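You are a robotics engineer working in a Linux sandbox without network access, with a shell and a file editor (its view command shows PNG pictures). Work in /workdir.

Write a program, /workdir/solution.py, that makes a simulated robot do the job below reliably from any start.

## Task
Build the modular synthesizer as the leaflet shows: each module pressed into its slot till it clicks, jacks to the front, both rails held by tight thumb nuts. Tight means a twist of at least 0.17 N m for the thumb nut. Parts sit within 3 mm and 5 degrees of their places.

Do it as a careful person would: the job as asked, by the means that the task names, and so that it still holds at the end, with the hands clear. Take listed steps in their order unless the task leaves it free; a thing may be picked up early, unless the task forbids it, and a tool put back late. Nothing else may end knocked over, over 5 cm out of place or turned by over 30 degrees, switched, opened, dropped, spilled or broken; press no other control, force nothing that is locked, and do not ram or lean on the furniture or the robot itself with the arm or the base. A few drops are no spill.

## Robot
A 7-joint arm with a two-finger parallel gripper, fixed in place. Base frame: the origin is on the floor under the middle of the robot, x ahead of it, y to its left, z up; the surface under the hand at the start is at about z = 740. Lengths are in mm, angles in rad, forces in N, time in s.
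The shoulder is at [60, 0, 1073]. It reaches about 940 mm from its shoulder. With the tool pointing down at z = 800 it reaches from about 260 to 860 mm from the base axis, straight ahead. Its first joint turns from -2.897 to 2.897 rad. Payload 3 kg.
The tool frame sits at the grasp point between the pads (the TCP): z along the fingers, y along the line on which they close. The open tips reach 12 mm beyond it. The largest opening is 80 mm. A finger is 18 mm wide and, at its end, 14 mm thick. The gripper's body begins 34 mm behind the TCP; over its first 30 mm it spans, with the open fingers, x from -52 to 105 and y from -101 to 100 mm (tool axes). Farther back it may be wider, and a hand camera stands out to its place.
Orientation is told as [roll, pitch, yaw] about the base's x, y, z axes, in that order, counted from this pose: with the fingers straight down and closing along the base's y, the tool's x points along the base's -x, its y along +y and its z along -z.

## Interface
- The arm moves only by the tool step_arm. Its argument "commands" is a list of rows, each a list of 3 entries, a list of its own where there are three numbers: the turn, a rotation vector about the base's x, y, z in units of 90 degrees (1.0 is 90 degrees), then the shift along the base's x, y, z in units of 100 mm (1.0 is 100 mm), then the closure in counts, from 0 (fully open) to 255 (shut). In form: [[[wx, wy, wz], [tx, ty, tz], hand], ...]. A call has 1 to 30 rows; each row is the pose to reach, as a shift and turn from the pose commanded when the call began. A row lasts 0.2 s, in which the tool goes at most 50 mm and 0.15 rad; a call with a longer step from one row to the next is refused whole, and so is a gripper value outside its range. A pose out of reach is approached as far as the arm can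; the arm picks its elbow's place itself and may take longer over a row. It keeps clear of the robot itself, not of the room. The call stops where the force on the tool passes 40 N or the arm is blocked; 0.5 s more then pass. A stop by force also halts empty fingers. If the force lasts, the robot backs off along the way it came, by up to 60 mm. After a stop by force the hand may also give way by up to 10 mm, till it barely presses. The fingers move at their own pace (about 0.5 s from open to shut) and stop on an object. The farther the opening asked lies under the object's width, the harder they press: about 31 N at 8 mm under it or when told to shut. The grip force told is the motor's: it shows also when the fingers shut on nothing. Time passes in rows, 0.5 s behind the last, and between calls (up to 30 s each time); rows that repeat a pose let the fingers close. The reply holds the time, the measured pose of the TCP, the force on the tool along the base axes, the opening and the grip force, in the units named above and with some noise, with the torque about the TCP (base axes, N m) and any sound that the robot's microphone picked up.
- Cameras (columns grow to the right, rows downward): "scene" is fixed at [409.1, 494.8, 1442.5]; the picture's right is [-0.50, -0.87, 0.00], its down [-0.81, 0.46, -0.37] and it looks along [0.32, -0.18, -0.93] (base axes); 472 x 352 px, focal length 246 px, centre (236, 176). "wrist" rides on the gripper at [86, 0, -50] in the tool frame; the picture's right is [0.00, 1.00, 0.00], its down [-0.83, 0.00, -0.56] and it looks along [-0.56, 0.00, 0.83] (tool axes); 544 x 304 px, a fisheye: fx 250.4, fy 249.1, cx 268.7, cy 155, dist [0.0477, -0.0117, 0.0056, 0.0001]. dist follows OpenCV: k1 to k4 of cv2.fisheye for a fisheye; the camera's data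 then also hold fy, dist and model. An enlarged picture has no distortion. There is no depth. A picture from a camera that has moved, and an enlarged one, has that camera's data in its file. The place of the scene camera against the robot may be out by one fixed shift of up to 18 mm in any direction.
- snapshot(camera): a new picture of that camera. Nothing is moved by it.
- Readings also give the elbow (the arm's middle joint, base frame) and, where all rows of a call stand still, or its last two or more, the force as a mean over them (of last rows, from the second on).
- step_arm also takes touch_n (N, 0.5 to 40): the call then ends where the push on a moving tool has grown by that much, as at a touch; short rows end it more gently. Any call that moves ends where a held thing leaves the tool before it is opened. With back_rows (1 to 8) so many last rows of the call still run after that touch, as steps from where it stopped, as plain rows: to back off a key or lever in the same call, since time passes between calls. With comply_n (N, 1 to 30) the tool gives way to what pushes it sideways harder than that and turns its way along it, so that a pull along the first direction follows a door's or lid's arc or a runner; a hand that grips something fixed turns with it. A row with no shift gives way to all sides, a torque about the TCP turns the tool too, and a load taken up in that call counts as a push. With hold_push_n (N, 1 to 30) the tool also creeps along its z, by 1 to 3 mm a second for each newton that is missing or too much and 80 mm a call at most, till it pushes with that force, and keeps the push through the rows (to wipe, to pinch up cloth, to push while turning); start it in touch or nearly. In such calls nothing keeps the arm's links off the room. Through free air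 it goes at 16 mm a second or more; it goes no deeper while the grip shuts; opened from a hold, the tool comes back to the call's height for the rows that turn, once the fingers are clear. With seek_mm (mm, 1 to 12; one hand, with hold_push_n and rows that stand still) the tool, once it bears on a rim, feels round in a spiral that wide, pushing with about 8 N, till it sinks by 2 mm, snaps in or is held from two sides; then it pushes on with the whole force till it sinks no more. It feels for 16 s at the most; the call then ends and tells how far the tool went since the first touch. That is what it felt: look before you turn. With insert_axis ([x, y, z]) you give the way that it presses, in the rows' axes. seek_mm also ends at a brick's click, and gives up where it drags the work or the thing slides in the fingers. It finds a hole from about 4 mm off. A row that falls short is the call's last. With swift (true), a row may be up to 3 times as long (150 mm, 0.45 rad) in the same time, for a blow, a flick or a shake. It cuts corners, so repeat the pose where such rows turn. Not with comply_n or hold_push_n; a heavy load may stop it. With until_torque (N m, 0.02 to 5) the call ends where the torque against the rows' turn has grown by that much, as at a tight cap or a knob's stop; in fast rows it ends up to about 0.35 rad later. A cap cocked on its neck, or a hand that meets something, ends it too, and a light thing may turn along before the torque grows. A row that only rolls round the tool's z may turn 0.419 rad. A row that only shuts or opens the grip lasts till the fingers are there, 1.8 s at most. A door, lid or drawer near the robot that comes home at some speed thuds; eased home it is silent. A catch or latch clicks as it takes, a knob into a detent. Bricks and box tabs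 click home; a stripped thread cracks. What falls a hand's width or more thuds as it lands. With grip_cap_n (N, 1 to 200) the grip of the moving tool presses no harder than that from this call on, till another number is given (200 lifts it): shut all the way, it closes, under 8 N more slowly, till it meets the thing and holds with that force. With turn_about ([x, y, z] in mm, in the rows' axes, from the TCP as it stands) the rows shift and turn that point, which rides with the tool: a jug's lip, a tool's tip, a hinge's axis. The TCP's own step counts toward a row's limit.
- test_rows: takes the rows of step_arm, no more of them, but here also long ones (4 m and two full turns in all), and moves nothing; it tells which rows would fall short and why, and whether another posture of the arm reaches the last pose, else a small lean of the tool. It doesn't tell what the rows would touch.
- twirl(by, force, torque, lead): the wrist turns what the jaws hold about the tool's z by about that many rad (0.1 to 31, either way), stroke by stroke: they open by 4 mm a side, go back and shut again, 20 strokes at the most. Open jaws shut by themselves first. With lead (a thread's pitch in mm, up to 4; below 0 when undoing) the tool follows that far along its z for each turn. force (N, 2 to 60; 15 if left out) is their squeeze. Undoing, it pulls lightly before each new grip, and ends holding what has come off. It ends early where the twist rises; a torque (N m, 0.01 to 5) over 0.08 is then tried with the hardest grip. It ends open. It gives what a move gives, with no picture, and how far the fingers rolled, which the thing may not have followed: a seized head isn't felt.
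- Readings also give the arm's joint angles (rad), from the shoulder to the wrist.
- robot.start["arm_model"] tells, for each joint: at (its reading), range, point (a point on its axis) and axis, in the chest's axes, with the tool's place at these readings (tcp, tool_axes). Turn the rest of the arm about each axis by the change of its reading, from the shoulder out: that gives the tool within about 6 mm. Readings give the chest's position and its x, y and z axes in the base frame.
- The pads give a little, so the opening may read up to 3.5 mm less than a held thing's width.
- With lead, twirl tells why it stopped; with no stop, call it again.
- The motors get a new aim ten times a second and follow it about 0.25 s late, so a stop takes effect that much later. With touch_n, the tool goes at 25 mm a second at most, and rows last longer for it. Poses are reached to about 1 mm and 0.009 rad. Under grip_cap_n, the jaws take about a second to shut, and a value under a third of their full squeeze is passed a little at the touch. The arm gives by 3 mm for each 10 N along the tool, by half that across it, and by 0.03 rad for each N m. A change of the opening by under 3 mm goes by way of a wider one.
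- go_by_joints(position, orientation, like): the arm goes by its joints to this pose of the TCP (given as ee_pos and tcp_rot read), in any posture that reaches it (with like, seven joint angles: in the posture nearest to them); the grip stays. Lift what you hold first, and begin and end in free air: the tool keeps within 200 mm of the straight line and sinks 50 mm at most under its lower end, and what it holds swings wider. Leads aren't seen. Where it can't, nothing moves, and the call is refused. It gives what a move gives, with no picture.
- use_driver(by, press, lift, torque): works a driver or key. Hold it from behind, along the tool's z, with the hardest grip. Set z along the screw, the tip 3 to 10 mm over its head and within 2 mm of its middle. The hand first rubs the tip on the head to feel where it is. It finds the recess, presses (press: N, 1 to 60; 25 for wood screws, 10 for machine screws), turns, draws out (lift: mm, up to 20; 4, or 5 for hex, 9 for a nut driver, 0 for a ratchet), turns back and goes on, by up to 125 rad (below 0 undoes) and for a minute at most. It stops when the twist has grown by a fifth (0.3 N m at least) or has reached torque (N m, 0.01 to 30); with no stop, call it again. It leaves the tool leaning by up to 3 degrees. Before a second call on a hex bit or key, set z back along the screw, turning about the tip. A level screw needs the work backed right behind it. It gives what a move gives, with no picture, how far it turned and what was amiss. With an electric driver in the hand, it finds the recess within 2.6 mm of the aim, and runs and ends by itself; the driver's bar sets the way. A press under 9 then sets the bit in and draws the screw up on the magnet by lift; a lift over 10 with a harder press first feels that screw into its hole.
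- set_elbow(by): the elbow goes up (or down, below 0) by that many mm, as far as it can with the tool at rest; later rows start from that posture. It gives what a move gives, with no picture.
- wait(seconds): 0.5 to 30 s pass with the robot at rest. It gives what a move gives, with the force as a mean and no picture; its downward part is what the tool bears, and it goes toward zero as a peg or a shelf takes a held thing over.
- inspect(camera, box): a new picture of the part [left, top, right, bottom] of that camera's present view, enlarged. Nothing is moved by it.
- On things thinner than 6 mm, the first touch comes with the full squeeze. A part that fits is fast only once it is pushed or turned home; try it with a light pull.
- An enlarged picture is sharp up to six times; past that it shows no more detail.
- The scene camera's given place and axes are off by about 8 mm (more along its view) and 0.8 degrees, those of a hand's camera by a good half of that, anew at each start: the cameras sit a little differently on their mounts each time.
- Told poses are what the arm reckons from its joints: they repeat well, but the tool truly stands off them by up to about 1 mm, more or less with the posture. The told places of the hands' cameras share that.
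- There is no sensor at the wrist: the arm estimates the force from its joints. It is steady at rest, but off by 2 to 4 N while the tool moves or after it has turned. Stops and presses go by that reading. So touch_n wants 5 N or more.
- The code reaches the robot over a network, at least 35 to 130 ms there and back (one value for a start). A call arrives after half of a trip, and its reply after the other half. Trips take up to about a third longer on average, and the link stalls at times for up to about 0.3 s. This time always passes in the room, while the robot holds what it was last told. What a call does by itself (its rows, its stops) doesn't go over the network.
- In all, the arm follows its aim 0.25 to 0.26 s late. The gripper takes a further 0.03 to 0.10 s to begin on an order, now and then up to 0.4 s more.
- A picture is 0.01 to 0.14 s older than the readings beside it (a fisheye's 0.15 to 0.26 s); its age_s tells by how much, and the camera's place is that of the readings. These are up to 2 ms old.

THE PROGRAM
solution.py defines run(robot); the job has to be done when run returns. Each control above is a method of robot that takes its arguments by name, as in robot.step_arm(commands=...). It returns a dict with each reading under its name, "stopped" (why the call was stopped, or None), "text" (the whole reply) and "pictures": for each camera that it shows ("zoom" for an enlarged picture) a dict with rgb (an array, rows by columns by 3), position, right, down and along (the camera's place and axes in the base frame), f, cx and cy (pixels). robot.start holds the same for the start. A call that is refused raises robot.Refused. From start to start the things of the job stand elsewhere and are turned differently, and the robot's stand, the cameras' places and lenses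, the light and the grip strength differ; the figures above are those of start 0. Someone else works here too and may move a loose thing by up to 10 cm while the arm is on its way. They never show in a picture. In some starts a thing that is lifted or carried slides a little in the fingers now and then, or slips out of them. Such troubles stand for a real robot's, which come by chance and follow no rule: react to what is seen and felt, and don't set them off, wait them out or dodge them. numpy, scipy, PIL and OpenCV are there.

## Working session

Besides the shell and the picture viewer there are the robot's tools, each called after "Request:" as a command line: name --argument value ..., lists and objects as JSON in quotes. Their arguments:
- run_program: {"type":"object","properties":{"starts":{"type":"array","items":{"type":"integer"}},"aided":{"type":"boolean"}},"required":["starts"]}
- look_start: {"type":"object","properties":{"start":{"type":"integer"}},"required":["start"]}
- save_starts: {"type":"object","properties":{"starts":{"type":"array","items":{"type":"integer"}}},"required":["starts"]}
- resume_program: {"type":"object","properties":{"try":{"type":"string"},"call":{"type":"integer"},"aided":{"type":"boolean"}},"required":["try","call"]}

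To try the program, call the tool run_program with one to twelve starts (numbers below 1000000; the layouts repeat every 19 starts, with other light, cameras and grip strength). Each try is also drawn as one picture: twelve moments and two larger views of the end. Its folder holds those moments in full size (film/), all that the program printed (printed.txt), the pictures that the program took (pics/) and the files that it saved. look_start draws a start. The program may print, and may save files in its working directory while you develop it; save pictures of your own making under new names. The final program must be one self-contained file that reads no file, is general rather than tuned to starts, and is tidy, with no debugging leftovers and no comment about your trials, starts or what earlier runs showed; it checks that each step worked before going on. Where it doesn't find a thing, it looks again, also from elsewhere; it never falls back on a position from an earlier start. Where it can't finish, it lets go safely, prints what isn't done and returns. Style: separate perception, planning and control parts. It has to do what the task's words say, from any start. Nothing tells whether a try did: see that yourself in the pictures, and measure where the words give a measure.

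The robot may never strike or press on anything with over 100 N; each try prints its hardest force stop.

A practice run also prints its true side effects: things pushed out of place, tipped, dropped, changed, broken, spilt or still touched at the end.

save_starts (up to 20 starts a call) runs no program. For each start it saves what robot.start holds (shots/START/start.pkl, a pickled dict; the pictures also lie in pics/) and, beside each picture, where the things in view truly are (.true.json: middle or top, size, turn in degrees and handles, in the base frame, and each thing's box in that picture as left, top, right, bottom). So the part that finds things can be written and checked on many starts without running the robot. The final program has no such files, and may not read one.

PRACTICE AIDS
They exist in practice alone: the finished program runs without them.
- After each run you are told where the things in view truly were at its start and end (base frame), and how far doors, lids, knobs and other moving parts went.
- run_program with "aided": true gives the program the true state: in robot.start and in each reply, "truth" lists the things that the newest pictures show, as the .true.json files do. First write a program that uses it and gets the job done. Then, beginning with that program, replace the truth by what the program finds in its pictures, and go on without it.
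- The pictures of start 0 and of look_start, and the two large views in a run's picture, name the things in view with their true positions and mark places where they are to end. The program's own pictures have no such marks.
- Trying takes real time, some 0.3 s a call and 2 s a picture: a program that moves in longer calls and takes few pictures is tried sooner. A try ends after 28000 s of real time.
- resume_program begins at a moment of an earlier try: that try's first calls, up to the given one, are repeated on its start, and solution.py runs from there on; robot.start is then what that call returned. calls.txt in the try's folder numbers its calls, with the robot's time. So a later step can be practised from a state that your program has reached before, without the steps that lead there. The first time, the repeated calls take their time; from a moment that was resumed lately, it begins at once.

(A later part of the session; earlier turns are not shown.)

```bash
cd /workdir && for r in 016_start27 016_start24; do echo == $r; grep -B1 -A0 'heard' runs/$r/log.txt | cut -c1-150 | grep -v '^--'; done; ls runs
```

```text
== 016_start27
46 t62    . [733.2, 56.9, 818.6] [0.012, -0.002, -0.005] F [-4.35, -0.13, 11.73] Tz 0.08 g 19.6 36.9
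47 t64    . [733.2, 56.9, 818.6] [0.009, -0.002, -0.006] F [-8.07, 0.22, 18.53] Tz 0.16 g 19.6 37.2 heard: snap
48 t66    . [733.2, 56.9, 818.8] [0.003, 0.0, -0.005] F [1.57, 1.48, -0.64] Tz 0.02 g 19.6 37.0 heard: pop
63 t80    . [732.4, 56.8, 819.1] [-0.002, 0.0, 0.002] F [0.1, 0.1, 1.5] Tz -0.03 g 34.1 0.1
64 t81    . [732.5, 57.2, 819.3] [-0.002, 0.0, 0.002] F [0.26, 0.78, 1.71] Tz -0.05 g 19.6 37.0 heard: snap
65 t83    . [732.8, 57.2, 870.0] [-0.002, 0.0, -0.007] F [-0.1, 0.8, -0.8] Tz -0.02 g 19.6 36.7 heard: pop
76 t96    . [731.3, 56.9, 820.4] [0.0, -0.007, -0.007] F [0.7, 0.59, -0.15] Tz 0.0 g 19.6 37.1
77 t97    . [731.4, 56.9, 819.4] [0.0, -0.004, -0.007] F [-0.42, 0.61, 5.64] Tz 0.14 g 19.6 37.4 heard: snap
109 t136    . [731.6, 17.9, 819.8] [0.007, -0.016, 0.005] F [-4.17, -0.86, 9.71] Tz 0.21 g 19.6 37.4
110 t138    . [731.9, 17.9, 818.9] [0.004, -0.009, 0.005] F [-2.91, 0.45, 14.67] Tz 0.14 g 19.6 36.8 heard: snap
128 t157    . [731.3, 18.7, 820.6] [-0.003, 0.0, -0.776] F [-0.66, -0.69, -1.49] Tz 0.06 g 19.4 37.3
129 t158    . [731.9, 17.9, 870.0] [0.0, -0.002, -0.785] F [-0.9, 0.5, -3.3] Tz 0.0 g 19.4 36.7 heard: pop
140 t171    . [731.8, 18.7, 821.5] [0.0, -0.002, -0.794] F [-1.09, 1.19, 2.23] Tz 0.11 g 19.4 36.6
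141 t173    . [731.2, 18.5, 820.7] [0.0, -0.002, -0.794] F [-2.15, 0.99, 7.35] Tz 0.03 g 19.4 37.3 heard: snap
161 t194    . [731.5, 18.2, 819.9] [0.0, 0.0, -0.8] F [-0.85, 0.83, 0.29] Tz 0.09 g 19.4 36.9
162 t196    . [731.7, 19.2, 870.0] [-0.003, 0.002, -0.783] F [-0.2, 0.8, -2.8] Tz -0.06 g 19.4 37.0 heard: pop
173 t209    . [731.5, 18.5, 821.0] [0.007, 0.004, -0.795] F [-1.56, -2.85, 3.14] Tz 0.15 g 19.4 36.8
174 t211    . [731.4, 18.3, 820.0] [0.003, 0.002, -0.794] F [-2.7, -1.56, 7.07] Tz 0.18 g 19.4 37.3 heard: snap
194 t232    . [732.0, 17.9, 819.7] [-0.006, 0.005, -0.787] F [-1.6, 1.13, -0.07] Tz -0.03 g 19.5 36.7
195 t234    . [732.3, 19.4, 869.1] [0.002, -0.005, -0.787] F [0.4, 1.0, -2.5] Tz -0.14 g 19.5 37.2 heard: pop
206 t247    . [732.1, 17.7, 820.5] [-0.007, 0.012, -0.794] F [-0.09, -0.65, 4.14] Tz 0.05 g 19.5 37.1
207 t248    . [732.2, 17.8, 819.7] [-0.007, 0.009, -0.794] F [-3.2, -0.17, 10.34] Tz 0.07 g 19.5 36.9 heard: snap
223 t266    . [731.6, 18.7, 819.5] [-0.002, 0.0, -0.801] F [-0.21, -1.01, -0.46] Tz -0.08 g 19.6 37.2
224 t268    . [731.8, 19.0, 868.8] [0.0, 0.0, -0.782] F [0.5, 0.5, -1.1] Tz -0.13 g 19.6 37.0 heard: pop
235 t281    . [731.6, 18.6, 820.4] [0.005, 0.007, -0.796] F [-0.06, 0.93, 1.76] Tz -0.02 g 19.6 36.8
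236 t282    . [731.4, 18.6, 819.4] [0.002, 0.003, -0.796] F [-2.2, 0.68, 5.96] Tz 0.15 g 19.6 36.8 heard: snap
252 t300    . [731.4, 19.0, 819.4] [0.001, 0.002, -0.779] F [-0.91, -0.67, 0.4] Tz -0.05 g 19.6 36.4
253 t302    . [731.7, 19.5, 869.4] [0.002, 0.002, -0.787] F [0.5, -0.1, -2.0] Tz -0.02 g 19.6 37.1 heard: pop
264 t314    . [731.6, 19.1, 820.4] [0.003, 0.002, -0.78] F [-1.33, -2.77, 3.39] Tz 0.03 g 19.6 37.6
265 t316    . [731.2, 19.0, 819.2] [0.003, 0.002, -0.78] F [-2.87, -2.83, 7.51] Tz 0.12 g 19.6 37.4 heard: snap
293 t353    . [731.6, -19.8, 819.9] [0.004, 0.0, -0.007] F [-0.11, -0.43, 3.02] Tz -0.09 g 19.6 36.7
294 t354    . [731.5, -20.2, 818.7] [0.004, 0.0, -0.007] F [-1.72, -2.54, 7.96] Tz -0.15 g 19.6 37.0 heard: snap
325 t392    . [730.3, -59.4, 820.7] [0.014, -0.007, -0.005] F [-0.18, -2.17, 2.55] Tz 0.07 g 19.5 36.7
326 t393    . [730.8, -59.4, 819.7] [0.012, -0.007, -0.007] F [-1.77, -1.45, 7.25] Tz -0.09 g 19.5 37.6 heard: snap
354 t430    . [731.9, -98.1, 820.0] [0.007, -0.007, -0.003] F [-1.42, 0.27, 2.57] Tz 0.04 g 19.6 36.9
355 t431    . [731.4, -98.3, 819.0] [0.007, -0.005, -0.004] F [-2.6, 0.27, 9.09] Tz 0.06 g 19.6 37.6 heard: snap
356 t433    . [731.4, -98.3, 819.0] [0.005, -0.005, -0.004] F [-0.51, -0.07, 4.23] Tz 0.0 g 19.6 37.5
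357 t434    . [731.5, -98.3, 818.3] [0.005, -0.005, -0.004] F [-0.24, -1.12, 2.74] Tz 0.11 g 24.7 0.3 heard: pop
375 t452    . [731.0, -98.3, 819.5] [0.003, 0.0, -0.791] F [-1.81, -0.46, -1.1] Tz 0.02 g 19.6 37.2
376 t453    . [731.9, -97.3, 870.1] [0.003, -0.002, -0.789] F [0.0, 0.8, -2.4] Tz 0.01 g 19.6 37.4 heard: pop
387 t466    . [731.5, -98.1, 820.5] [0.0, 0.003, -0.798] F [-1.07, 1.28, 1.08] Tz 0.07 g 19.6 36.5
388 t468    . [731.1, -98.0, 819.4] [0.002, 0.002, -0.798] F [-3.28, 1.1, 6.31] Tz 0.03 g 19.6 36.9 heard: snap
416 t503    . [731.3, -137.6, 820.8] [0.005, -0.007, 0.007] F [0.41, -1.27, 2.07] Tz -0.01 g 19.6 37.3
417 t504    . [731.7, -137.5, 819.5] [0.003, -0.005, 0.007] F [1.52, -0.44, 6.18] Tz 0.08 g 19.6 36.9 heard: snap
443 t537    . [797.9, -39.3, 822.8] [0.005, 0.201, 1.58] F [-0.9, 1.0, 0.1] Tz 0.05 g 15.3 37.4
444 t538    . [797.8, -39.3, 822.8] [0.005, 0.201, 1.58] F [-0.03, 0.14, 0.59] Tz 0.04 g 19.3 0.0 heard: snap, pop
== 016_start24
46 t65    . [682.2, 7.6, 820.4] [0.004, -0.004, 0.0] F [1.0, -0.1, 2.49] Tz -0.08 g 19.6 34.0
47 t67    . [682.2, 7.3, 819.4] [0.004, -0.004, 0.001] F [-0.56, -1.2, 8.42] Tz 0.03 g 19.6 34.2 heard: snap
74 t102    . [682.2, -31.7, 820.3] [-0.004, -0.002, 0.002] F [-2.0, 0.42, 2.05] Tz 0.2 g 19.6 33.4
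75 t103    . [681.9, -31.5, 819.3] [0.0, 0.0, 0.002] F [-4.14, 1.78, 8.21] Tz 0.08 g 19.6 34.2 heard: snap
76 t105    . [681.9, -31.5, 819.3] [0.0, 0.0, 0.002] F [-1.63, 2.86, 2.31] Tz 0.09 g 19.6 33.5
77 t106    . [681.8, -31.9, 819.3] [0.0, 0.0, 0.002] F [-1.46, 0.06, 0.77] Tz 0.09 g 24.6 0.1 heard: pop
95 t125    . [682.2, -31.7, 820.0] [-0.002, -0.002, -0.784] F [-1.01, 0.23, -0.51] Tz 0.19 g 19.6 34.7
96 t127    . [682.6, -32.0, 869.8] [0.002, 0.007, -0.786] F [-0.3, -0.5, -2.6] Tz 0.01 g 19.6 34.0 heard: pop
102 t134    . [682.4, -31.4, 824.1] [-0.003, 0.0, -0.794] F [-1.9, -0.1, 0.6] Tz 0.07 g 19.6 34.3
103 t135    . [682.0, -31.5, 819.9] [-0.002, -0.002, -0.794] F [-2.5, -1.2, 2.23] Tz 0.04 g 19.6 33.7 heard: snap
134 t175    . [681.9, -70.1, 822.6] [-0.002, -0.003, 0.002] F [0.0, -0.8, 0.2] Tz -0.01 g 19.6 34.3
135 t177    . [682.2, -70.3, 819.3] [0.002, 0.0, -0.005] F [2.45, -0.9, 2.04] Tz -0.1 g 19.6 33.8 heard: snap
167 t216    . [682.3, -108.6, 821.7] [-0.014, -0.012, -0.007] F [0.85, -1.66, 1.52] Tz -0.05 g 19.3 34.2
168 t218    . [681.9, -109.1, 820.7] [-0.01, -0.01, -0.007] F [-1.06, -1.14, 8.25] Tz -0.17 g 19.3 34.2 heard: snap
199 t258    . [682.0, -147.7, 820.7] [-0.004, 0.003, -0.003] F [-0.87, -0.03, 3.55] Tz -0.05 g 19.6 34.0
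200 t259    . [682.0, -147.7, 819.9] [0.002, 0.004, -0.004] F [-2.57, -0.03, 8.88] Tz -0.06 g 19.6 33.8 heard: snap
231 t296    . [682.1, -187.0, 821.2] [-0.005, -0.007, 0.002] F [-2.4, 0.17, 3.83] Tz -0.23 g 19.6 33.8
232 t297    . [681.9, -187.0, 819.9] [-0.005, -0.005, 0.002] F [-3.12, 0.83, 8.67] Tz -0.09 g 19.6 34.3 heard: snap
233 t299    . [681.9, -187.0, 819.9] [-0.005, -0.005, 0.002] F [-1.77, 0.22, 5.01] Tz -0.16 g 19.6 33.5
234 t301    . [681.9, -186.9, 819.8] [-0.005, -0.005, 0.002] F [-1.14, -0.44, 0.9] Tz -0.27 g 24.6 0.0 heard: pop
249 t316    . [680.9, -186.8, 820.1] [0.002, 0.002, -0.524] F [3.13, 0.37, 0.93] Tz 0.2 g 19.6 34.5
250 t318    . [681.0, -187.3, 870.8] [0.002, 0.002, -0.524] F [0.0, 0.3, -0.2] Tz 0.14 g 19.6 34.1 heard: pop
261 t331    . [681.1, -187.1, 821.0] [0.007, 0.007, -0.524] F [-1.6, -1.17, 3.26] Tz -0.22 g 19.6 34.2
262 t332    . [680.8, -186.6, 820.2] [0.004, 0.005, -0.525] F [-3.45, -0.35, 8.3] Tz -0.21 g 19.6 34.3 heard: snap
002_start1
003_start4
004_start4
005_start4
006_start14
007_start14
008_start14
009_start14
010_start14
011_start14
012_start14
013_start14
014_start21
014_start24
014_start27
014_start31
014_start34
014_start37
015_start40
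015_start44
015_start50
015_start56
016_start24
016_start27
```

```bash
cd /workdir && cat dev/base.py && cp solution.py /tmp/sol_dev.py && cat > /tmp/exp.py <<'EOF'
import numpy as np
from scipy.spatial.transform import Rotation
def run(robot):
    S={'r':robot.wait(seconds=0.5),'o':24.6}
    def log(tag):
        r=S['r']; h=[l for l in r['text'].split('\n') if 'heard' in l]
        print(tag,r['ee_pos'],r['tcp_rot'],r.get('mean force',r['contact_force']),r['finger_gap'],h,r['stopped'] and r['stopped'][:40])
    def go(p,stride=20,**k):
        d=np.array(p,float)-S['r']['ee_pos']; n=max(1,int(np.ceil(np.linalg.norm(d)/stride)))
        rows=[[[0,0,0],(d*(i+1)/n/100).tolist(),int(round(255*(1-S['o']/80)))] for i in range(n)]
        S['r']=robot.step_arm(commands=rows+rows[-1:]*2,**k)
    def rel(d,**k):
        go(np.array(S['r']['ee_pos'])+d,**k)
    rel([0,0,30]); log('up')
    S['o']=0; rel([0,0,0]); log('shut')
    for y in (57.5,18.5,-20,-59,-98):
        go([731.3,y,845]); log('over')
        go([731.3,y,838]); log('near')
        for i in range(4):
            rel([0,0,-2]); log(' press')
        rel([0,0,14]); log(' lift')
EOF
cp /tmp/exp.py solution.py
```

```text
import numpy as np, cv2, pickle
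from scipy.spatial.transform import Rotation as Rot
R0=np.diag([-1.,1.,-1.])
def Rm(roll=0,pitch=0,yaw=0): return Rot.from_euler('xyz',[roll,pitch,yaw]).as_matrix()
class A:
    def __init__(s,robot):
        s.r=robot; s.last=robot.start; s.hand=0; s.sync(); s.n=0
    def sync(s):
        s.p=np.array(s.last['ee_pos'],float); s.R=Rm(*s.last['tcp_rot'])
    def log(s,tag,r=None):
        r=r or s.last
        extra=[l for l in r['text'].split('\n') if l.split(':')[0] not in('time_s','ee_pos','tcp_rot','contact_force','ft_torque','finger_gap','grasp_force','joint angles','elbow','chest position','chest axes','pictures','mean force',"joints allow a turn about the tool's z of")]
        print(tag,r.get('time_s'),r.get('ee_pos'),r.get('tcp_rot'),'F',r.get('mean force',r.get('contact_force')),'T',r.get('ft_torque'),'gap',r.get('finger_gap'),r.get('grasp_force'),'stop',r['stopped'],extra)
    def move(s,p=None,R=None,hand=None,step=45,hold=0,tag='mv',**kw):
        p=s.p if p is None else np.array(p,float); R=s.R if R is None else R
        if hand is not None: s.hand=hand
        d=p-s.p; w=Rot.from_matrix(R@s.R.T).as_rotvec()
        n=max(1,int(np.ceil(np.linalg.norm(d)/step)),int(np.ceil(np.linalg.norm(w)/0.14)))
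        if n+hold>30:
            s.move(s.p+d/2,Rot.from_rotvec(w/2).as_matrix()@s.R,step=step,**kw)
            if s.last['stopped']: return s.last
            return s.move(p,R,step=step,hold=hold,tag=tag,**kw)
        rows=[[(w*min(i,n)/n/(np.pi/2)).tolist(),(d*min(i,n)/n/100).tolist(),s.hand] for i in range(1,n+1+hold)]
        s.last=s.r.step_arm(commands=rows,**kw)
        s.p,s.R=p,R
        if s.last['stopped'] or 'hold_push_n' in kw or 'comply_n' in kw: s.sync()
        s.log(tag)
        return s.last
    def save(s,name,r):
        pickle.dump(r,open(name+'.pkl','wb'))
    def snap(s,name,cam='wrist'):
        r=s.r.snapshot(camera=cam); s.save(name,r); return r
    def zoom(s,name,box,cam='wrist'):
        r=s.r.inspect(camera=cam,box=box); s.save(name,r); return r
def cnt(g): return int(round(255*(1-g/80)))
def tr(a,name,snap=False):
    r=a.snap('t%d'%a.n) if snap else a.last
    a.n+=1
    for t in r['truth']:
        if name in t['name']: print('   TRUTH',[v for k,v in t.items() if k not in('box','size')])
```

Request:
resume_program --try "016_start27" --call 357

```text
start 27: the program ran to its end; ended at 482 s after 38 calls; force stops 0; side effects: none; picture: runs/017_start27/film.png
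truly, at the start (base frame, mm): clamp rail middle [606.0, -40.0, 766.0], turned -90.0 degrees; clamp rail middle [558.0, -40.0, 766.0], turned -90.0 degrees; oscillator module middle [700.0, -301.0, 786.0], turned -95.0 degrees; noise module middle [680.0, 290.0, 786.0], turned -90.0 degrees; filter module middle [680.0, 225.0, 786.0], turned -90.0 degrees; envelope module middle [680.0, 160.0, 786.0], turned -90.0 degrees; delay module middle [680.0, -370.0, 786.0], turned -90.0 degrees; output module middle [680.0, -240.0, 786.0], turned -90.0 degrees; thumb nut middle [811.0, 215.0, 760.0], turned 3.0 degrees; thumb nut middle [809.0, 160.0, 760.0], turned 114.0 degrees; thumb nut middle [795.0, -240.0, 760.0], turned -90.0 degrees; thumb nut middle [795.0, -310.0, 760.0], turned -90.0 degrees
truly, at the end (base frame, mm): clamp rail middle [606.0, -40.0, 766.0], turned -90.0 degrees; clamp rail middle [558.0, -40.0, 766.0], turned -90.0 degrees; oscillator module middle [731.0, 59.0, 794.0], turned -90.0 degrees; noise module middle [731.0, 20.0, 794.0], turned -90.0 degrees; filter module middle [731.0, -19.0, 794.0], turned -90.0 degrees; envelope module middle [731.0, -58.0, 794.0], turned -90.0 degrees; delay module middle [731.0, -97.0, 794.0], turned -90.0 degrees; output module middle [680.0, -240.0, 786.0], turned -90.0 degrees; thumb nut middle [811.0, 215.0, 760.0], turned 3.0 degrees; thumb nut middle [795.0, -240.0, 760.0], turned -90.0 degrees; thumb nut middle [795.0, -310.0, 760.0], turned -90.0 degrees; module case middle [731.0, -39.0, 790.0], turned -90.0 degrees; grey kit board middle [680.0, -40.0, 753.0], turned -90.0 degrees; synthesizer leaflet middle [963.0, -96.0, 873.0], turned -88.0 degrees
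6.74, -0.51, 15.7] 0.0 [] None
 lift [730.9, 56.8, 844.3] [0.007, -0.005, -0.003] [-0.25, 0.27, -0.47] 0.0 [] None
over [731.6, 18.7, 844.9] [0.007, -0.005, -0.003] [-0.49, 0.54, -0.2] 0.0 [] None
near [731.5, 18.9, 838.4] [0.005, -0.005, -0.004] [0.19, -0.16, 1.94] 0.0 [] None
 press [731.5, 18.9, 838.4] [0.005, -0.005, -0.004] [-1.16, -0.54, 5.09] 0.0 [] None
 press [731.5, 18.9, 838.4] [0.005, -0.005, -0.004] [-2.79, -0.25, 8.72] 0.0 [] None
 press [731.5, 18.8, 838.4] [0.005, -0.005, -0.004] [-4.23, -0.24, 12.21] 0.0 [] None
 press [731.6, 18.8, 838.4] [0.005, -0.005, -0.004] [-6.16, -0.47, 16.04] 0.0 [] None
 lift [730.8, 18.9, 843.9] [0.007, -0.005, -0.004] [0.1, -0.39, 0.72] 0.0 [] None
over [731.8, -20.3, 845.3] [0.007, -0.005, -0.004] [-0.24, 0.76, -0.46] 0.0 [] None
near [731.7, -20.1, 838.5] [0.005, -0.005, -0.003] [-0.23, -0.4, 2.84] 0.0 [] None
 press [731.7, -20.2, 838.5] [0.005, -0.005, -0.003] [-1.69, -0.63, 6.1] 0.0 [] None
 press [731.7, -20.2, 838.5] [0.005, -0.005, -0.003] [-3.27, -0.28, 10.11] 0.0 [] None
 press [731.7, -20.3, 838.5] [0.005, -0.005, -0.003] [-4.87, -0.23, 14.03] 0.0 [] None
 press [731.8, -20.3, 838.5] [0.005, -0.005, -0.003] [-6.91, -0.02, 17.59] 0.0 [] None
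 lift [731.2, -20.0, 844.2] [0.007, -0.005, -0.003] [-1.05, 0.04, 0.46] 0.0 [] None
over [731.7, -59.0, 844.3] [0.007, -0.005, -0.003] [-0.54, 1.07, -0.36] 0.0 [] None
near [731.0, -59.0, 838.5] [0.007, -0.005, -0.003] [0.36, 0.32, 0.74] 0.0 [] None
 press [731.0, -59.5, 838.3] [0.005, -0.005, -0.004] [-1.04, -0.55, 4.47] 0.0 ['heard: snap'] None
 press [731.0, -59.5, 838.3] [0.005, -0.005, -0.004] [-3.12, 0.58, 8.21] 0.0 [] None
 press [731.0, -59.5, 838.3] [0.005, -0.007, -0.003] [-3.55, -1.19, 11.59] 0.0 [] None
 press [731.0, -59.5, 838.3] [0.003, -0.007, -0.003] [-5.11, -1.44, 15.26] 0.0 [] None
 lift [731.4, -58.8, 844.2] [0.007, -0.005, -0.004] [-0.59, 0.7, -0.69] 0.0 [] None
over [730.9, -98.4, 845.6] [0.007, -0.005, -0.004] [-0.23, 0.75, 0.57] 0.0 [] None
near [731.9, -98.2, 838.3] [0.005, -0.005, -0.003] [0.79, 0.34, 3.46] 0.0 [] None
 press [731.9, -98.3, 838.3] [0.005, -0.005, -0.003] [-1.48, 0.75, 7.66] 0.0 [] None
 press [731.9, -98.3, 838.3] [0.005, -0.005, -0.003] [-2.99, 1.0, 11.15] 0.0 [] None
 press [732.0, -98.3, 838.3] [0.005, -0.005, -0.003] [-4.66, 0.89, 14.78] 0.0 [] None
 press [732.0, -98.4, 838.3] [0.003, -0.005, -0.003] [-5.44, -0.52, 17.91] 0.0 [] None
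 lift [731.2, -97.2, 843.4] [0.007, -0.005, -0.003] [-0.22, 0.24, -0.2] 0.0 [] None
```

```bash
cd /workdir && awk '$1>=268 && $1<=420' runs/016_start24/log.txt | sed 's/stops so far.*N stopped/STOP/; s/stops so far.*//' | cut -c1-190
```

```text
268 t339 sits output [-0.2   0.26  1.14 -0.1   0.12 -0.06] [-0.13  0.32  1.14] 0.83 | err [0.59 0.29 0.9 ] yaw -90.0 tilt 0
268 t339 case [ 0.25  0.58 -0.    0.    0.   -0.13] 0.69
268 t339 ===== back rail
269 t341    . [687.0, -187.8, 908.1] [0.0, 0.002, -0.002] F [0.25, 1.49, -1.42] Tz 0.02 g 80.0 0.1
271 t342    . [615.7, -90.3, 988.6] [0.002, 0.3, 0.0] F [0.0, 1.3, -0.5] Tz -0.16 g 80.0 0.1
272 t342 confirm rail [556.52 -89.67 766.27] [-0.15 -0.02  0.42 -0.    0.   -0.01] 0.89 | err [0.52 0.33 0.27] yaw -90.0 tilt 0
272 t342 case [ 0.12 -0.02 -0.06  0.    0.    0.02] 0.68
273 t342 take rail [555.17 -89.65 778.22   1.55   0.2   -0.15] 30.0 0.19
274 t345    . [615.8, -90.4, 988.4] [0.002, 0.302, 0.0] F [-0.13, 1.71, -0.82] Tz -0.08 g 30.4 0.0
275 t349    . [551.3, -95.4, 807.0] [-0.155, -0.199, 1.573] F [4.0, 2.6, -0.2] Tz -0.02 g 30.4 0.1
276 t351    . [554.6, -89.3, 778.4] [-0.147, -0.204, 1.569] F [-0.7, -1.6, -1.2] Tz 0.11 g 30.4 0.1
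277 t352    . [556.1, -90.1, 778.6] [-0.147, -0.204, 1.569] F [-0.6, -1.4, -2.0] Tz 0.03 g 30.4 0.1
278 t353    . [554.8, -89.1, 778.4] [-0.148, -0.196, 1.569] F [0.0, -1.4, -3.3] Tz 0.04 g 30.4 0.0
279 t354    . [555.3, -89.8, 777.4] [-0.157, -0.197, 1.572] F [-0.4, -0.7, -3.2] Tz 0.02 g 30.4 0.1
280 t355    . [554.8, -90.1, 778.4] [-0.147, -0.204, 1.569] F [-0.3, -0.4, -3.4] Tz -0.05 g 30.4 0.1
281 t356    . [554.8, -90.1, 778.5] [-0.147, -0.204, 1.571] F [-0.69, -0.43, -2.99] Tz -0.06 g 15.4 34.1
282 t360    . [747.8, -89.2, 851.9] [-0.002, -0.197, 1.564] F [-1.1, -0.7, -2.9] Tz 0.04 g 15.4 33.6
283 t360 held rail [ 1.07  0.   -0.5  -0.01  0.01  1.01] 0.3 | err [0.9  0.23 0.12] yaw -90.0 tilt 7
283 t360 case [-0.62  0.    0.29  0.    0.    0.01] 0.57
284 t361    . [747.0, -89.2, 846.5] [-0.002, -0.197, 1.555] F [-0.5, -1.1, -1.3] Tz -0.03 g 15.4 34.4
285 t362    . [746.2, -90.1, 846.6] [0.0, -0.206, 1.555] F [-0.9, 0.1, -1.5] Tz 0.11 g 15.4 33.8
286 t363    . [746.2, -89.0, 846.7] [0.007, -0.194, 1.545] F [-0.5, -0.3, -2.3] Tz 0.03 g 15.4 34.1
287 t364    . [747.0, -89.8, 846.9] [0.0, -0.206, 1.545] F [-0.2, -0.4, -2.1] Tz -0.05 g 15.4 34.1
288 t365    . [745.7, -89.8, 846.8] [-0.002, -0.197, 1.555] F [0.3, -0.2, -1.5] Tz 0.01 g 15.4 33.5
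289 t366    . [747.2, -89.4, 846.4] [-0.002, -0.197, 1.555] F [-0.3, -0.5, -1.8] Tz -0.01 g 15.4 34.1
290 t367    . [746.2, -89.7, 847.2] [0.0, -0.206, 1.554] F [0.8, -0.3, -2.6] Tz -0.05 g 15.4 33.3
291 t368    . [746.1, -89.6, 846.9] [-0.001, -0.197, 1.546] F [0.0, -0.5, -2.8] Tz -0.09 g 15.4 34.5
292 t370    . [746.1, -89.3, 834.0] [0.0, -0.195, 1.548] F [0.3, 1.1, 2.8] Tz -0.04 g 15.4 34.5 stopped in row 6: the force on the tool changed by as much as was asked; the commanded pose no
292 t370 STUD 0 10.52
293 t372    . [746.2, -89.2, 847.5] [0.0, -0.201, 1.548] F [0.05, 0.37, -2.44] Tz 0.09 g 15.4 33.6
294 t372 held rail [-0.5  -0.57  0.41 -3.93  0.08 -0.22] 0.25 | err [ 0.78 -0.31  0.13] yaw -91.0 tilt 5
295 t373    . [746.2, -89.1, 846.4] [0.0, -0.201, 1.557] F [0.1, 0.4, -2.1] Tz 0.18 g 15.4 34.1
296 t374    . [746.5, -87.9, 847.1] [0.0, -0.201, 1.548] F [0.3, -0.3, -1.9] Tz 0.19 g 15.4 33.9
297 t375    . [746.6, -87.9, 847.1] [0.0, -0.201, 1.548] F [0.2, -0.4, -1.9] Tz 0.18 g 15.4 34.3
298 t376    . [746.8, -88.9, 846.7] [0.0, -0.201, 1.557] F [0.5, 0.4, -1.3] Tz 0.07 g 15.4 33.5
299 t378    . [746.3, -88.2, 833.9] [0.0, -0.201, 1.557] F [-1.0, -0.1, 1.5] Tz 0.14 g 15.4 34.0 stopped in row 6: the force on the tool changed by as much as was asked; the commanded pose n
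299 t378 STUD 1.3 10.43
300 t380    . [746.1, -88.3, 847.6] [0.0, -0.201, 1.557] F [-1.09, -0.24, -2.26] Tz 0.07 g 15.4 33.8
301 t380 held rail [-0.56  0.    2.42 -1.27 -0.   -0.12] 0.24 | err [0.62 0.17 2.24] yaw -90.0 tilt 5
302 t381    . [746.7, -89.3, 846.8] [0.001, -0.204, 1.55] F [-1.4, 3.2, -1.0] Tz 0.22 g 15.4 34.0
303 t382    . [746.7, -89.3, 846.8] [-0.002, -0.202, 1.552] F [-0.5, 4.7, 0.4] Tz -0.02 g 15.4 33.7
304 t383    . [746.4, -89.4, 846.5] [-0.002, -0.204, 1.55] F [0.6, 8.2, 0.3] Tz -0.01 g 15.4 34.1
305 t384    . [746.4, -89.4, 846.5] [0.004, -0.199, 1.55] F [0.7, 9.5, 0.8] Tz -0.1 g 15.4 33.9
306 t385    . [746.7, -90.1, 839.7] [0.001, -0.196, 1.554] F [-1.0, 1.1, 0.1] Tz -0.02 g 15.2 34.0 stopped in row 4: the force on the tool changed by as much as was asked; the commanded pose
306 t385 STUD -1.3 16.22
307 t387    . [746.5, -90.3, 848.0] [0.002, -0.197, 1.553] F [-0.79, 0.16, -2.72] Tz -0.09 g 15.2 33.8
308 t387 held rail [ 0.04  0.    0.59 -1.2   0.   -0.42] 0.31 | err [ 1.6   0.12 -0.2 ] yaw -91.0 tilt 2
309 t388    . [746.4, -87.5, 846.4] [-0.002, -0.225, 1.553] F [0.1, -0.4, -0.5] Tz -0.15 g 15.2 34.0
310 t389    . [746.3, -86.9, 845.7] [-0.002, -0.225, 1.562] F [0.3, 0.2, -0.3] Tz -0.11 g 15.2 34.2
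311 t390    . [746.2, -87.3, 846.4] [0.005, -0.215, 1.561] F [-0.1, 1.3, -0.9] Tz -0.06 g 15.2 33.9
312 t392    . [746.4, -86.8, 846.0] [0.0, -0.22, 1.553] F [-0.4, -0.2, -0.9] Tz 0.03 g 15.2 34.4
313 t393    . [747.3, -87.2, 843.1] [0.001, -0.222, 1.553] F [0.0, 0.0, 1.3] Tz -0.03 g 15.2 34.0 stopped in row 3: the force on the tool changed by as much as was asked; the commanded pose 
313 t393 STUD 2.6 20.23
314 t394    . [747.0, -87.0, 847.0] [0.001, -0.222, 1.553] F [0.43, -0.96, -2.62] Tz -0.12 g 15.2 34.1
315 t394 held rail [-0.1   0.    0.12 -0.14  0.    0.02] 0.3 | err [ 1.02  0.72 -0.06] yaw -91.0 tilt 2
316 t396    . [745.9, -92.7, 846.1] [0.002, -0.222, 1.562] F [0.6, 1.1, -1.3] Tz -0.04 g 15.2 34.1
317 t397    . [747.3, -92.5, 845.8] [0.002, -0.222, 1.562] F [0.9, -0.2, -1.0] Tz -0.1 g 15.2 34.2
318 t398    . [745.9, -91.6, 845.5] [-0.007, -0.223, 1.555] F [1.1, -0.9, -1.5] Tz 0.02 g 15.2 33.5
319 t399    . [746.0, -92.7, 846.2] [0.003, -0.229, 1.562] F [0.4, -0.3, -1.7] Tz 0.13 g 15.2 34.0
320 t400    . [746.5, -92.7, 843.2] [0.003, -0.229, 1.562] F [-0.1, 0.0, 0.9] Tz 0.16 g 15.2 34.0 stopped in row 4: the force on the tool changed by as much as was asked; the commanded pose 
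320 t400 STUD -2.6 20.46
321 t402    . [746.3, -93.1, 846.6] [0.002, -0.222, 1.562] F [-0.46, -0.18, -1.37] Tz -0.05 g 15.2 33.9
322 t402 held rail [-0.1   0.   -0.09 -0.36  0.   -0.02] 0.3 | err [1.2  0.63 0.45] yaw -90.0 tilt 2
322 t402 SETBACK the rail does not go onto its studs
323 t403    . [746.4, -93.4, 848.2] [0.002, -0.222, 1.562] F [-0.4, -0.5, -1.4] Tz -0.09 g 15.2 34.4
324 t404    . [746.5, -93.0, 843.0] [0.002, -0.224, 1.562] F [0.5, 0.6, 2.0] Tz -0.05 g 15.2 33.5 stopped in row 3: the force on the tool changed by as much as was asked; the commanded pose 
325 t405    . [746.5, -93.0, 843.0] [0.002, -0.224, 1.562] F [0.54, 0.39, 2.01] Tz -0.08 g 21.2 0.0
326 t407    . [745.8, -97.1, 904.5] [0.002, -0.224, 1.562] F [1.1, 0.3, -0.3] Tz 0.03 g 21.2 0.0
326 t407 ===== back rail
327 t409    . [745.8, -97.1, 904.3] [0.002, -0.224, 1.562] F [1.16, 0.26, -0.25] Tz 0.02 g 80.0 0.0
329 t413    . [568.2, -90.2, 987.9] [-0.007, 0.296, -0.004] F [-2.1, 0.0, 2.3] Tz 0.02 g 80.0 0.0
330 t413 confirm rail [508.35 -89.92 765.8 ] [-0.15 -0.33 -0.04  0.    0.    0.03] 0.9 | err [ 0.35  0.08 -0.2 ] yaw -90.0 tilt 0
330 t413 case [ 0.08  0.05 -0.42  0.    0.   -0.04] 0.61
331 t413 take rail [508.35 -89.92 777.85   1.57  -0.2    0.  ] 30.0 0.08
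332 t415    . [568.2, -90.3, 988.8] [-0.005, 0.297, -0.001] F [-2.2, -0.32, 2.31] Tz -0.05 g 30.1 0.1
333 t419    . [507.8, -84.0, 807.2] [0.0, 0.203, 1.566] F [0.2, 1.9, 2.7] Tz -0.02 g 30.1 0.1
334 t421    . [509.1, -90.2, 777.4] [0.002, 0.202, 1.574] F [-0.5, -0.2, 0.6] Tz -0.08 g 30.1 0.0
335 t422    . [508.6, -89.6, 777.7] [0.002, 0.202, 1.574] F [-1.5, -1.1, -0.5] Tz 0.08 g 30.1 0.0
336 t423    . [508.7, -89.7, 777.8] [0.004, 0.194, 1.566] F [-1.1, -0.8, -0.6] Tz 0.03 g 30.1 0.1
337 t424    . [507.9, -90.2, 778.0] [-0.007, 0.201, 1.572] F [-0.7, -0.7, -1.4] Tz 0.02 g 30.1 0.1
338 t425    . [507.9, -90.3, 777.9] [0.002, 0.203, 1.566] F [-1.1, -1.1, -1.1] Tz -0.04 g 30.1 0.1
339 t426    . [508.6, -90.2, 777.7] [0.002, 0.201, 1.564] F [-1.33, -1.02, -0.97] Tz -0.13 g 15.2 33.7
340 t430    . [747.4, -89.0, 852.3] [-0.002, 0.201, 1.571] F [-1.2, -0.8, -3.1] Tz 0.15 g 15.2 34.0
341 t430 held rail [ 0.42  0.    1.73 -0.8   0.    0.05] 0.25 | err [0.84 0.36 1.93] yaw -90.0 tilt 0
341 t430 case [ 2.31  0.    0.03 -0.    0.    0.23] 0.68
342 t432    . [750.3, -89.7, 850.7] [-0.004, 0.199, 1.571] F [-3.7, 0.1, 7.1] Tz 0.02 g 15.2 34.4
343 t432    . [750.7, -89.6, 850.7] [0.0, 0.199, 1.572] F [-5.7, -1.4, 15.0] Tz 0.01 g 15.2 33.8
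344 t434    . [750.7, -89.4, 850.6] [-0.002, 0.199, 1.571] F [-7.0, -1.4, 23.1] Tz 0.01 g 15.2 33.7
345 t435    . [750.8, -89.4, 850.6] [-0.007, 0.199, 1.571] F [-7.4, -3.1, 31.3] Tz 0.14 g 15.2 33.8
346 t436    . [752.8, -88.9, 850.8] [-0.005, 0.197, 1.571] F [-2.1, -0.3, 1.2] Tz 0.05 g 15.2 33.6 STOP in row 2: the force on the tool passed its limit at 43 N (the readings are from after 
346 t436 SETBACK the arm was stopped: stopped in row 2: the force on the tool passed its limit at 43 N (the readings are from after the stop); the commanded pose is now the measured one
347 t436    . [751.3, -89.0, 850.7] [-0.003, 0.197, 1.571] F [0.8, 0.0, -0.2] Tz -0.05 g 15.2 33.6 
349 t440    . [509.5, -90.0, 793.6] [-0.002, 0.201, 1.573] F [0.7, -0.5, 1.4] Tz -0.09 g 15.2 34.4 
350 t440 held rail [ 0.67  0.   -0.3   0.72  0.    0.17] 0.2 | err [1.19 0.36 0.2 ] yaw -90.0 tilt 1
351 t442    . [509.3, -89.2, 778.7] [-0.002, 0.201, 1.573] F [0.0, 0.2, -1.1] Tz -0.05 g 15.2 34.1 
352 t444    . [509.2, -89.4, 778.7] [-0.002, 0.201, 1.573] F [-0.28, 0.58, -0.26] Tz -0.02 g 23.2 0.0 
353 t445    . [508.7, -82.5, 812.9] [0.0, 0.201, 1.573] F [0.8, 1.2, -3.0] Tz 0.07 g 23.2 0.0 
354 t447    . [508.7, -78.7, 903.7] [-0.002, 0.201, 1.573] F [0.1, 2.0, -1.4] Tz -0.05 g 23.2 0.0 
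354 t447 ===== back rail
355 t448    . [508.7, -78.7, 903.7] [-0.002, 0.201, 1.573] F [0.06, 1.94, -1.33] Tz -0.06 g 80.0 0.1 
357 t452    . [568.1, -89.4, 987.8] [0.003, 0.3, 0.0] F [-2.3, -1.5, -1.9] Tz 0.08 g 80.0 0.1 
358 t452 confirm rail [509.39 -89.47 765.84] [ 0.52 -0.3   0.14 -0.   -0.    0.16] 0.9 | err [ 0.39  0.53 -0.16] yaw -90.0 tilt 0
358 t452 case [-1.96 -0.06 -0.33  0.    0.   -0.16] 0.65
359 t452 take rail [509.39 -89.47 777.89   1.58  -0.2   -0.  ] 30.0 0.08
360 t455    . [568.1, -89.3, 987.8] [0.003, 0.3, 0.002] F [-2.22, -1.4, -1.64] Tz 0.05 g 30.4 0.1 
361 t459    . [509.4, -83.7, 807.6] [0.002, 0.201, 1.576] F [0.6, 0.3, -0.7] Tz 0.09 g 30.4 0.0 
362 t461    . [510.1, -89.4, 778.3] [0.002, 0.201, 1.574] F [-1.3, 1.1, 0.3] Tz 0.02 g 30.4 0.0 
363 t462    . [509.1, -89.5, 777.1] [0.002, 0.201, 1.574] F [-1.0, 0.3, 0.2] Tz 0.01 g 30.4 0.1 
364 t463    . [509.1, -89.6, 778.3] [-0.007, 0.199, 1.572] F [-1.0, 1.1, -1.0] Tz 0.0 g 30.4 0.1 
365 t464    . [510.0, -89.6, 778.1] [0.002, 0.2, 1.575] F [-1.4, 0.5, -0.7] Tz -0.04 g 30.4 0.1 
366 t465    . [508.8, -89.4, 777.1] [0.002, 0.2, 1.575] F [-1.0, 0.5, -0.7] Tz -0.1 g 30.4 0.0 
367 t466    . [508.8, -89.4, 777.2] [0.002, 0.2, 1.575] F [-1.15, 0.25, -0.64] Tz -0.13 g 15.4 34.4 
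368 t470    . [748.1, -88.5, 850.9] [-0.001, 0.199, 1.574] F [-0.3, -0.9, -1.4] Tz 0.05 g 15.4 34.7 
369 t470 held rail [ 0.37  0.    1.33 -0.74  0.   -0.06] 0.25 | err [0.48 0.44 1.97] yaw -90.0 tilt 0
369 t470 case [ 2.46 -0.    0.02 -0.    0.    0.21] 0.71
370 t471    . [751.9, -89.5, 849.8] [-0.005, 0.199, 1.573] F [-1.5, -1.3, 8.0] Tz 0.11 g 15.4 34.0 
371 t472    . [751.9, -89.4, 849.8] [-0.005, 0.199, 1.573] F [-3.5, -2.0, 18.2] Tz 0.05 g 15.4 33.8 
372 t473    . [752.1, -89.3, 849.6] [-0.003, 0.201, 1.569] F [-1.0, -3.6, 24.9] Tz 0.27 g 15.4 34.1 
373 t474    . [752.2, -89.2, 849.3] [-0.009, 0.204, 1.568] F [2.2, -5.0, 31.8] Tz 0.07 g 15.4 34.4 
374 t475    . [751.5, -89.2, 848.9] [-0.01, 0.204, 1.574] F [4.3, -6.1, 38.4] Tz 0.02 g 15.4 34.0 
375 t476    . [752.3, -88.4, 849.0] [-0.005, 0.197, 1.574] F [-1.7, 0.1, 2.1] Tz 0.02 g 15.4 33.6 STOP in row 2: the force on the tool passed its limit at 44 N (the readings are from after t
375 t476 SETBACK the arm was stopped: stopped in row 2: the force on the tool passed its limit at 44 N (the readings are from after the stop); the commanded pose is now the measured one
376 t477    . [752.4, -88.7, 849.5] [-0.005, 0.199, 1.574] F [-0.2, -0.1, -1.7] Tz 0.0 g 15.4 33.7 
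378 t481    . [509.0, -89.8, 792.0] [0.0, 0.2, 1.574] F [-1.0, 1.1, -1.0] Tz -0.04 g 15.4 34.1 
379 t481 held rail [0.73 0.   0.55 0.33 0.   0.03] 0.23 | err [ 0.73  0.13 -0.71] yaw -90.0 tilt 1
380 t483    . [509.3, -89.4, 776.9] [0.002, 0.2, 1.574] F [0.7, 0.4, 0.5] Tz -0.01 g 15.4 34.0 
381 t484    . [509.8, -89.5, 777.6] [0.0, 0.2, 1.574] F [0.35, 0.33, 0.52] Tz -0.03 g 23.5 0.0 
382 t485    . [509.1, -82.2, 811.9] [0.002, 0.2, 1.574] F [0.5, -1.4, -1.9] Tz 0.12 g 23.5 0.1 
383 t488    . [509.4, -78.0, 903.3] [0.0, 0.2, 1.574] F [0.4, -1.2, -1.5] Tz 0.03 g 23.5 0.0 
383 t488 ===== back rail
384 t489    . [509.4, -77.9, 903.3] [0.0, 0.2, 1.574] F [0.42, -1.26, -1.41] Tz 0.07 g 80.0 0.1 
386 t493    . [568.8, -90.2, 987.5] [0.005, 0.297, 0.004] F [-1.8, -1.6, -0.5] Tz 0.07 g 80.0 0.0 
387 t493 confirm rail [509.79 -89.66 765.69] [ 0.41 -0.27  0.3  -0.   -0.    0.  ] 0.9 | err [ 0.79  0.34 -0.31] yaw -90.0 tilt 0
387 t493 case [-2.04 -0.17 -0.24  0.    0.   -0.22] 0.65
388 t493 take rail [509.79 -89.66 777.73   1.57  -0.2   -0.  ] 30.0 0.08
389 t495    . [568.9, -90.2, 987.5] [0.005, 0.297, 0.006] F [-1.61, -1.5, -0.35] Tz 0.14 g 30.4 0.0 
390 t499    . [509.6, -83.5, 807.8] [-0.003, 0.201, 1.569] F [1.4, -0.8, -0.3] Tz 0.05 g 30.4 0.0 
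391 t501    . [510.5, -90.1, 777.1] [-0.003, 0.201, 1.567] F [-2.0, 1.4, 1.8] Tz -0.03 g 30.4 0.0 
392 t502    . [509.4, -89.9, 777.7] [0.005, 0.201, 1.578] F [-0.6, 1.7, 0.7] Tz -0.12 g 30.4 0.2 
393 t503    . [509.3, -89.5, 777.7] [-0.003, 0.201, 1.576] F [-1.3, 1.9, 0.4] Tz -0.11 g 30.4 0.1 
394 t504    . [510.5, -89.4, 777.7] [-0.003, 0.201, 1.576] F [-1.4, 1.7, 0.6] Tz -0.13 g 30.4 0.0 
395 t505    . [509.6, -89.5, 777.9] [0.007, 0.194, 1.569] F [-1.1, 1.8, 0.8] Tz -0.1 g 30.4 0.0 
396 t507    . [509.7, -89.5, 777.8] [0.007, 0.192, 1.569] F [-1.43, 1.94, 1.5] Tz -0.04 g 15.4 34.4 
397 t510    . [747.8, -89.5, 851.3] [-0.003, 0.204, 1.567] F [-1.3, 1.0, -1.0] Tz -0.14 g 15.4 33.4 
398 t510 held rail [1.02 0.   0.2  0.36 0.01 0.37] 0.26 | err [0.85 0.29 0.29] yaw -90.0 tilt 1
398 t510 case [ 0.    0.    0.05 -0.    0.    0.  ] 0.18
399 t512    . [747.7, -89.1, 844.8] [-0.003, 0.204, 1.567] F [-0.1, 0.5, 0.4] Tz 0.05 g 15.4 34.0 
400 t513    . [747.7, -89.1, 845.3] [0.007, 0.206, 1.56] F [0.6, 1.0, 0.1] Tz -0.03 g 15.4 33.2 
401 t514    . [747.6, -88.5, 844.9] [-0.004, 0.204, 1.567] F [0.7, -0.1, -0.1] Tz -0.1 g 15.4 34.0 
402 t515    . [746.9, -89.3, 845.3] [-0.005, 0.213, 1.559] F [0.6, -0.1, -1.0] Tz 0.0 g 15.4 33.6 
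403 t516    . [747.0, -89.1, 844.7] [0.007, 0.206, 1.561] F [0.7, -0.3, -0.7] Tz -0.16 g 15.4 33.9 
404 t517    . [747.6, -89.1, 845.4] [-0.003, 0.205, 1.567] F [0.3, -0.9, -1.1] Tz 0.02 g 15.4 34.1 
405 t518    . [747.4, -89.2, 844.8] [-0.002, 0.204, 1.559] F [0.2, -0.9, -0.4] Tz 0.01 g 15.4 34.1 
406 t519    . [746.9, -89.0, 844.4] [0.004, 0.206, 1.566] F [0.5, -0.9, -0.6] Tz 0.11 g 15.4 34.2 
407 t521    . [747.3, -89.1, 824.2] [0.003, 0.204, 1.565] F [-1.5, 0.6, -0.3] Tz -0.07 g 15.4 34.0 
408 t522    . [747.2, -89.0, 824.4] [-0.003, 0.208, 1.564] F [-0.3, 0.2, -0.52] Tz -0.19 g 19.3 0.1 
409 t523    . [747.1, -81.1, 858.7] [-0.003, 0.208, 1.564] F [-0.9, 1.1, -1.0] Tz 0.04 g 19.3 0.1 
411 t527    . [722.6, -90.0, 1021.5] [0.003, 0.1, -0.004] F [-3.1, -2.7, -0.8] Tz -0.23 g 19.3 0.2 
412 t527 sits rail [-0.93 -0.02  0.26  0.24 -1.01 -0.01] [-0.93 -0.02  0.26] 0.6 | err [ 0.4  -0.27 -0.99] yaw -90.0 tilt 0
412 t527 case [-1.11  0.31  0.22  0.    0.    0.13] 0.7
412 t527 ===== front rail
413 t529    . [722.6, -90.0, 1021.3] [0.003, 0.1, -0.002] F [-3.2, -2.86, -0.66] Tz -0.19 g 80.0 0.0 
415 t531    . [707.9, 175.6, 982.6] [-0.005, 0.4, -0.005] F [-4.1, -1.8, 1.3] Tz -0.32 g 80.0 0.0 
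417 t531    unreachable would fall short: row 3 (row 3: the arm is stretched; short by 50.0 mm and 0.0 rad; no clear posture reaches the last pose from here; it does with the
418 t531    unreachable would fall short: row 3 (row 3: the arm is stretched; short by 64.0 mm and 0.0 rad; no clear posture reaches the last pose from here; it does with the
419 t531    unreachable would fall short: row 3 (row 3: the arm is stretched; short by 84.0 mm and 0.0 rad; no clear posture reaches the last pose from here; it does with the
```

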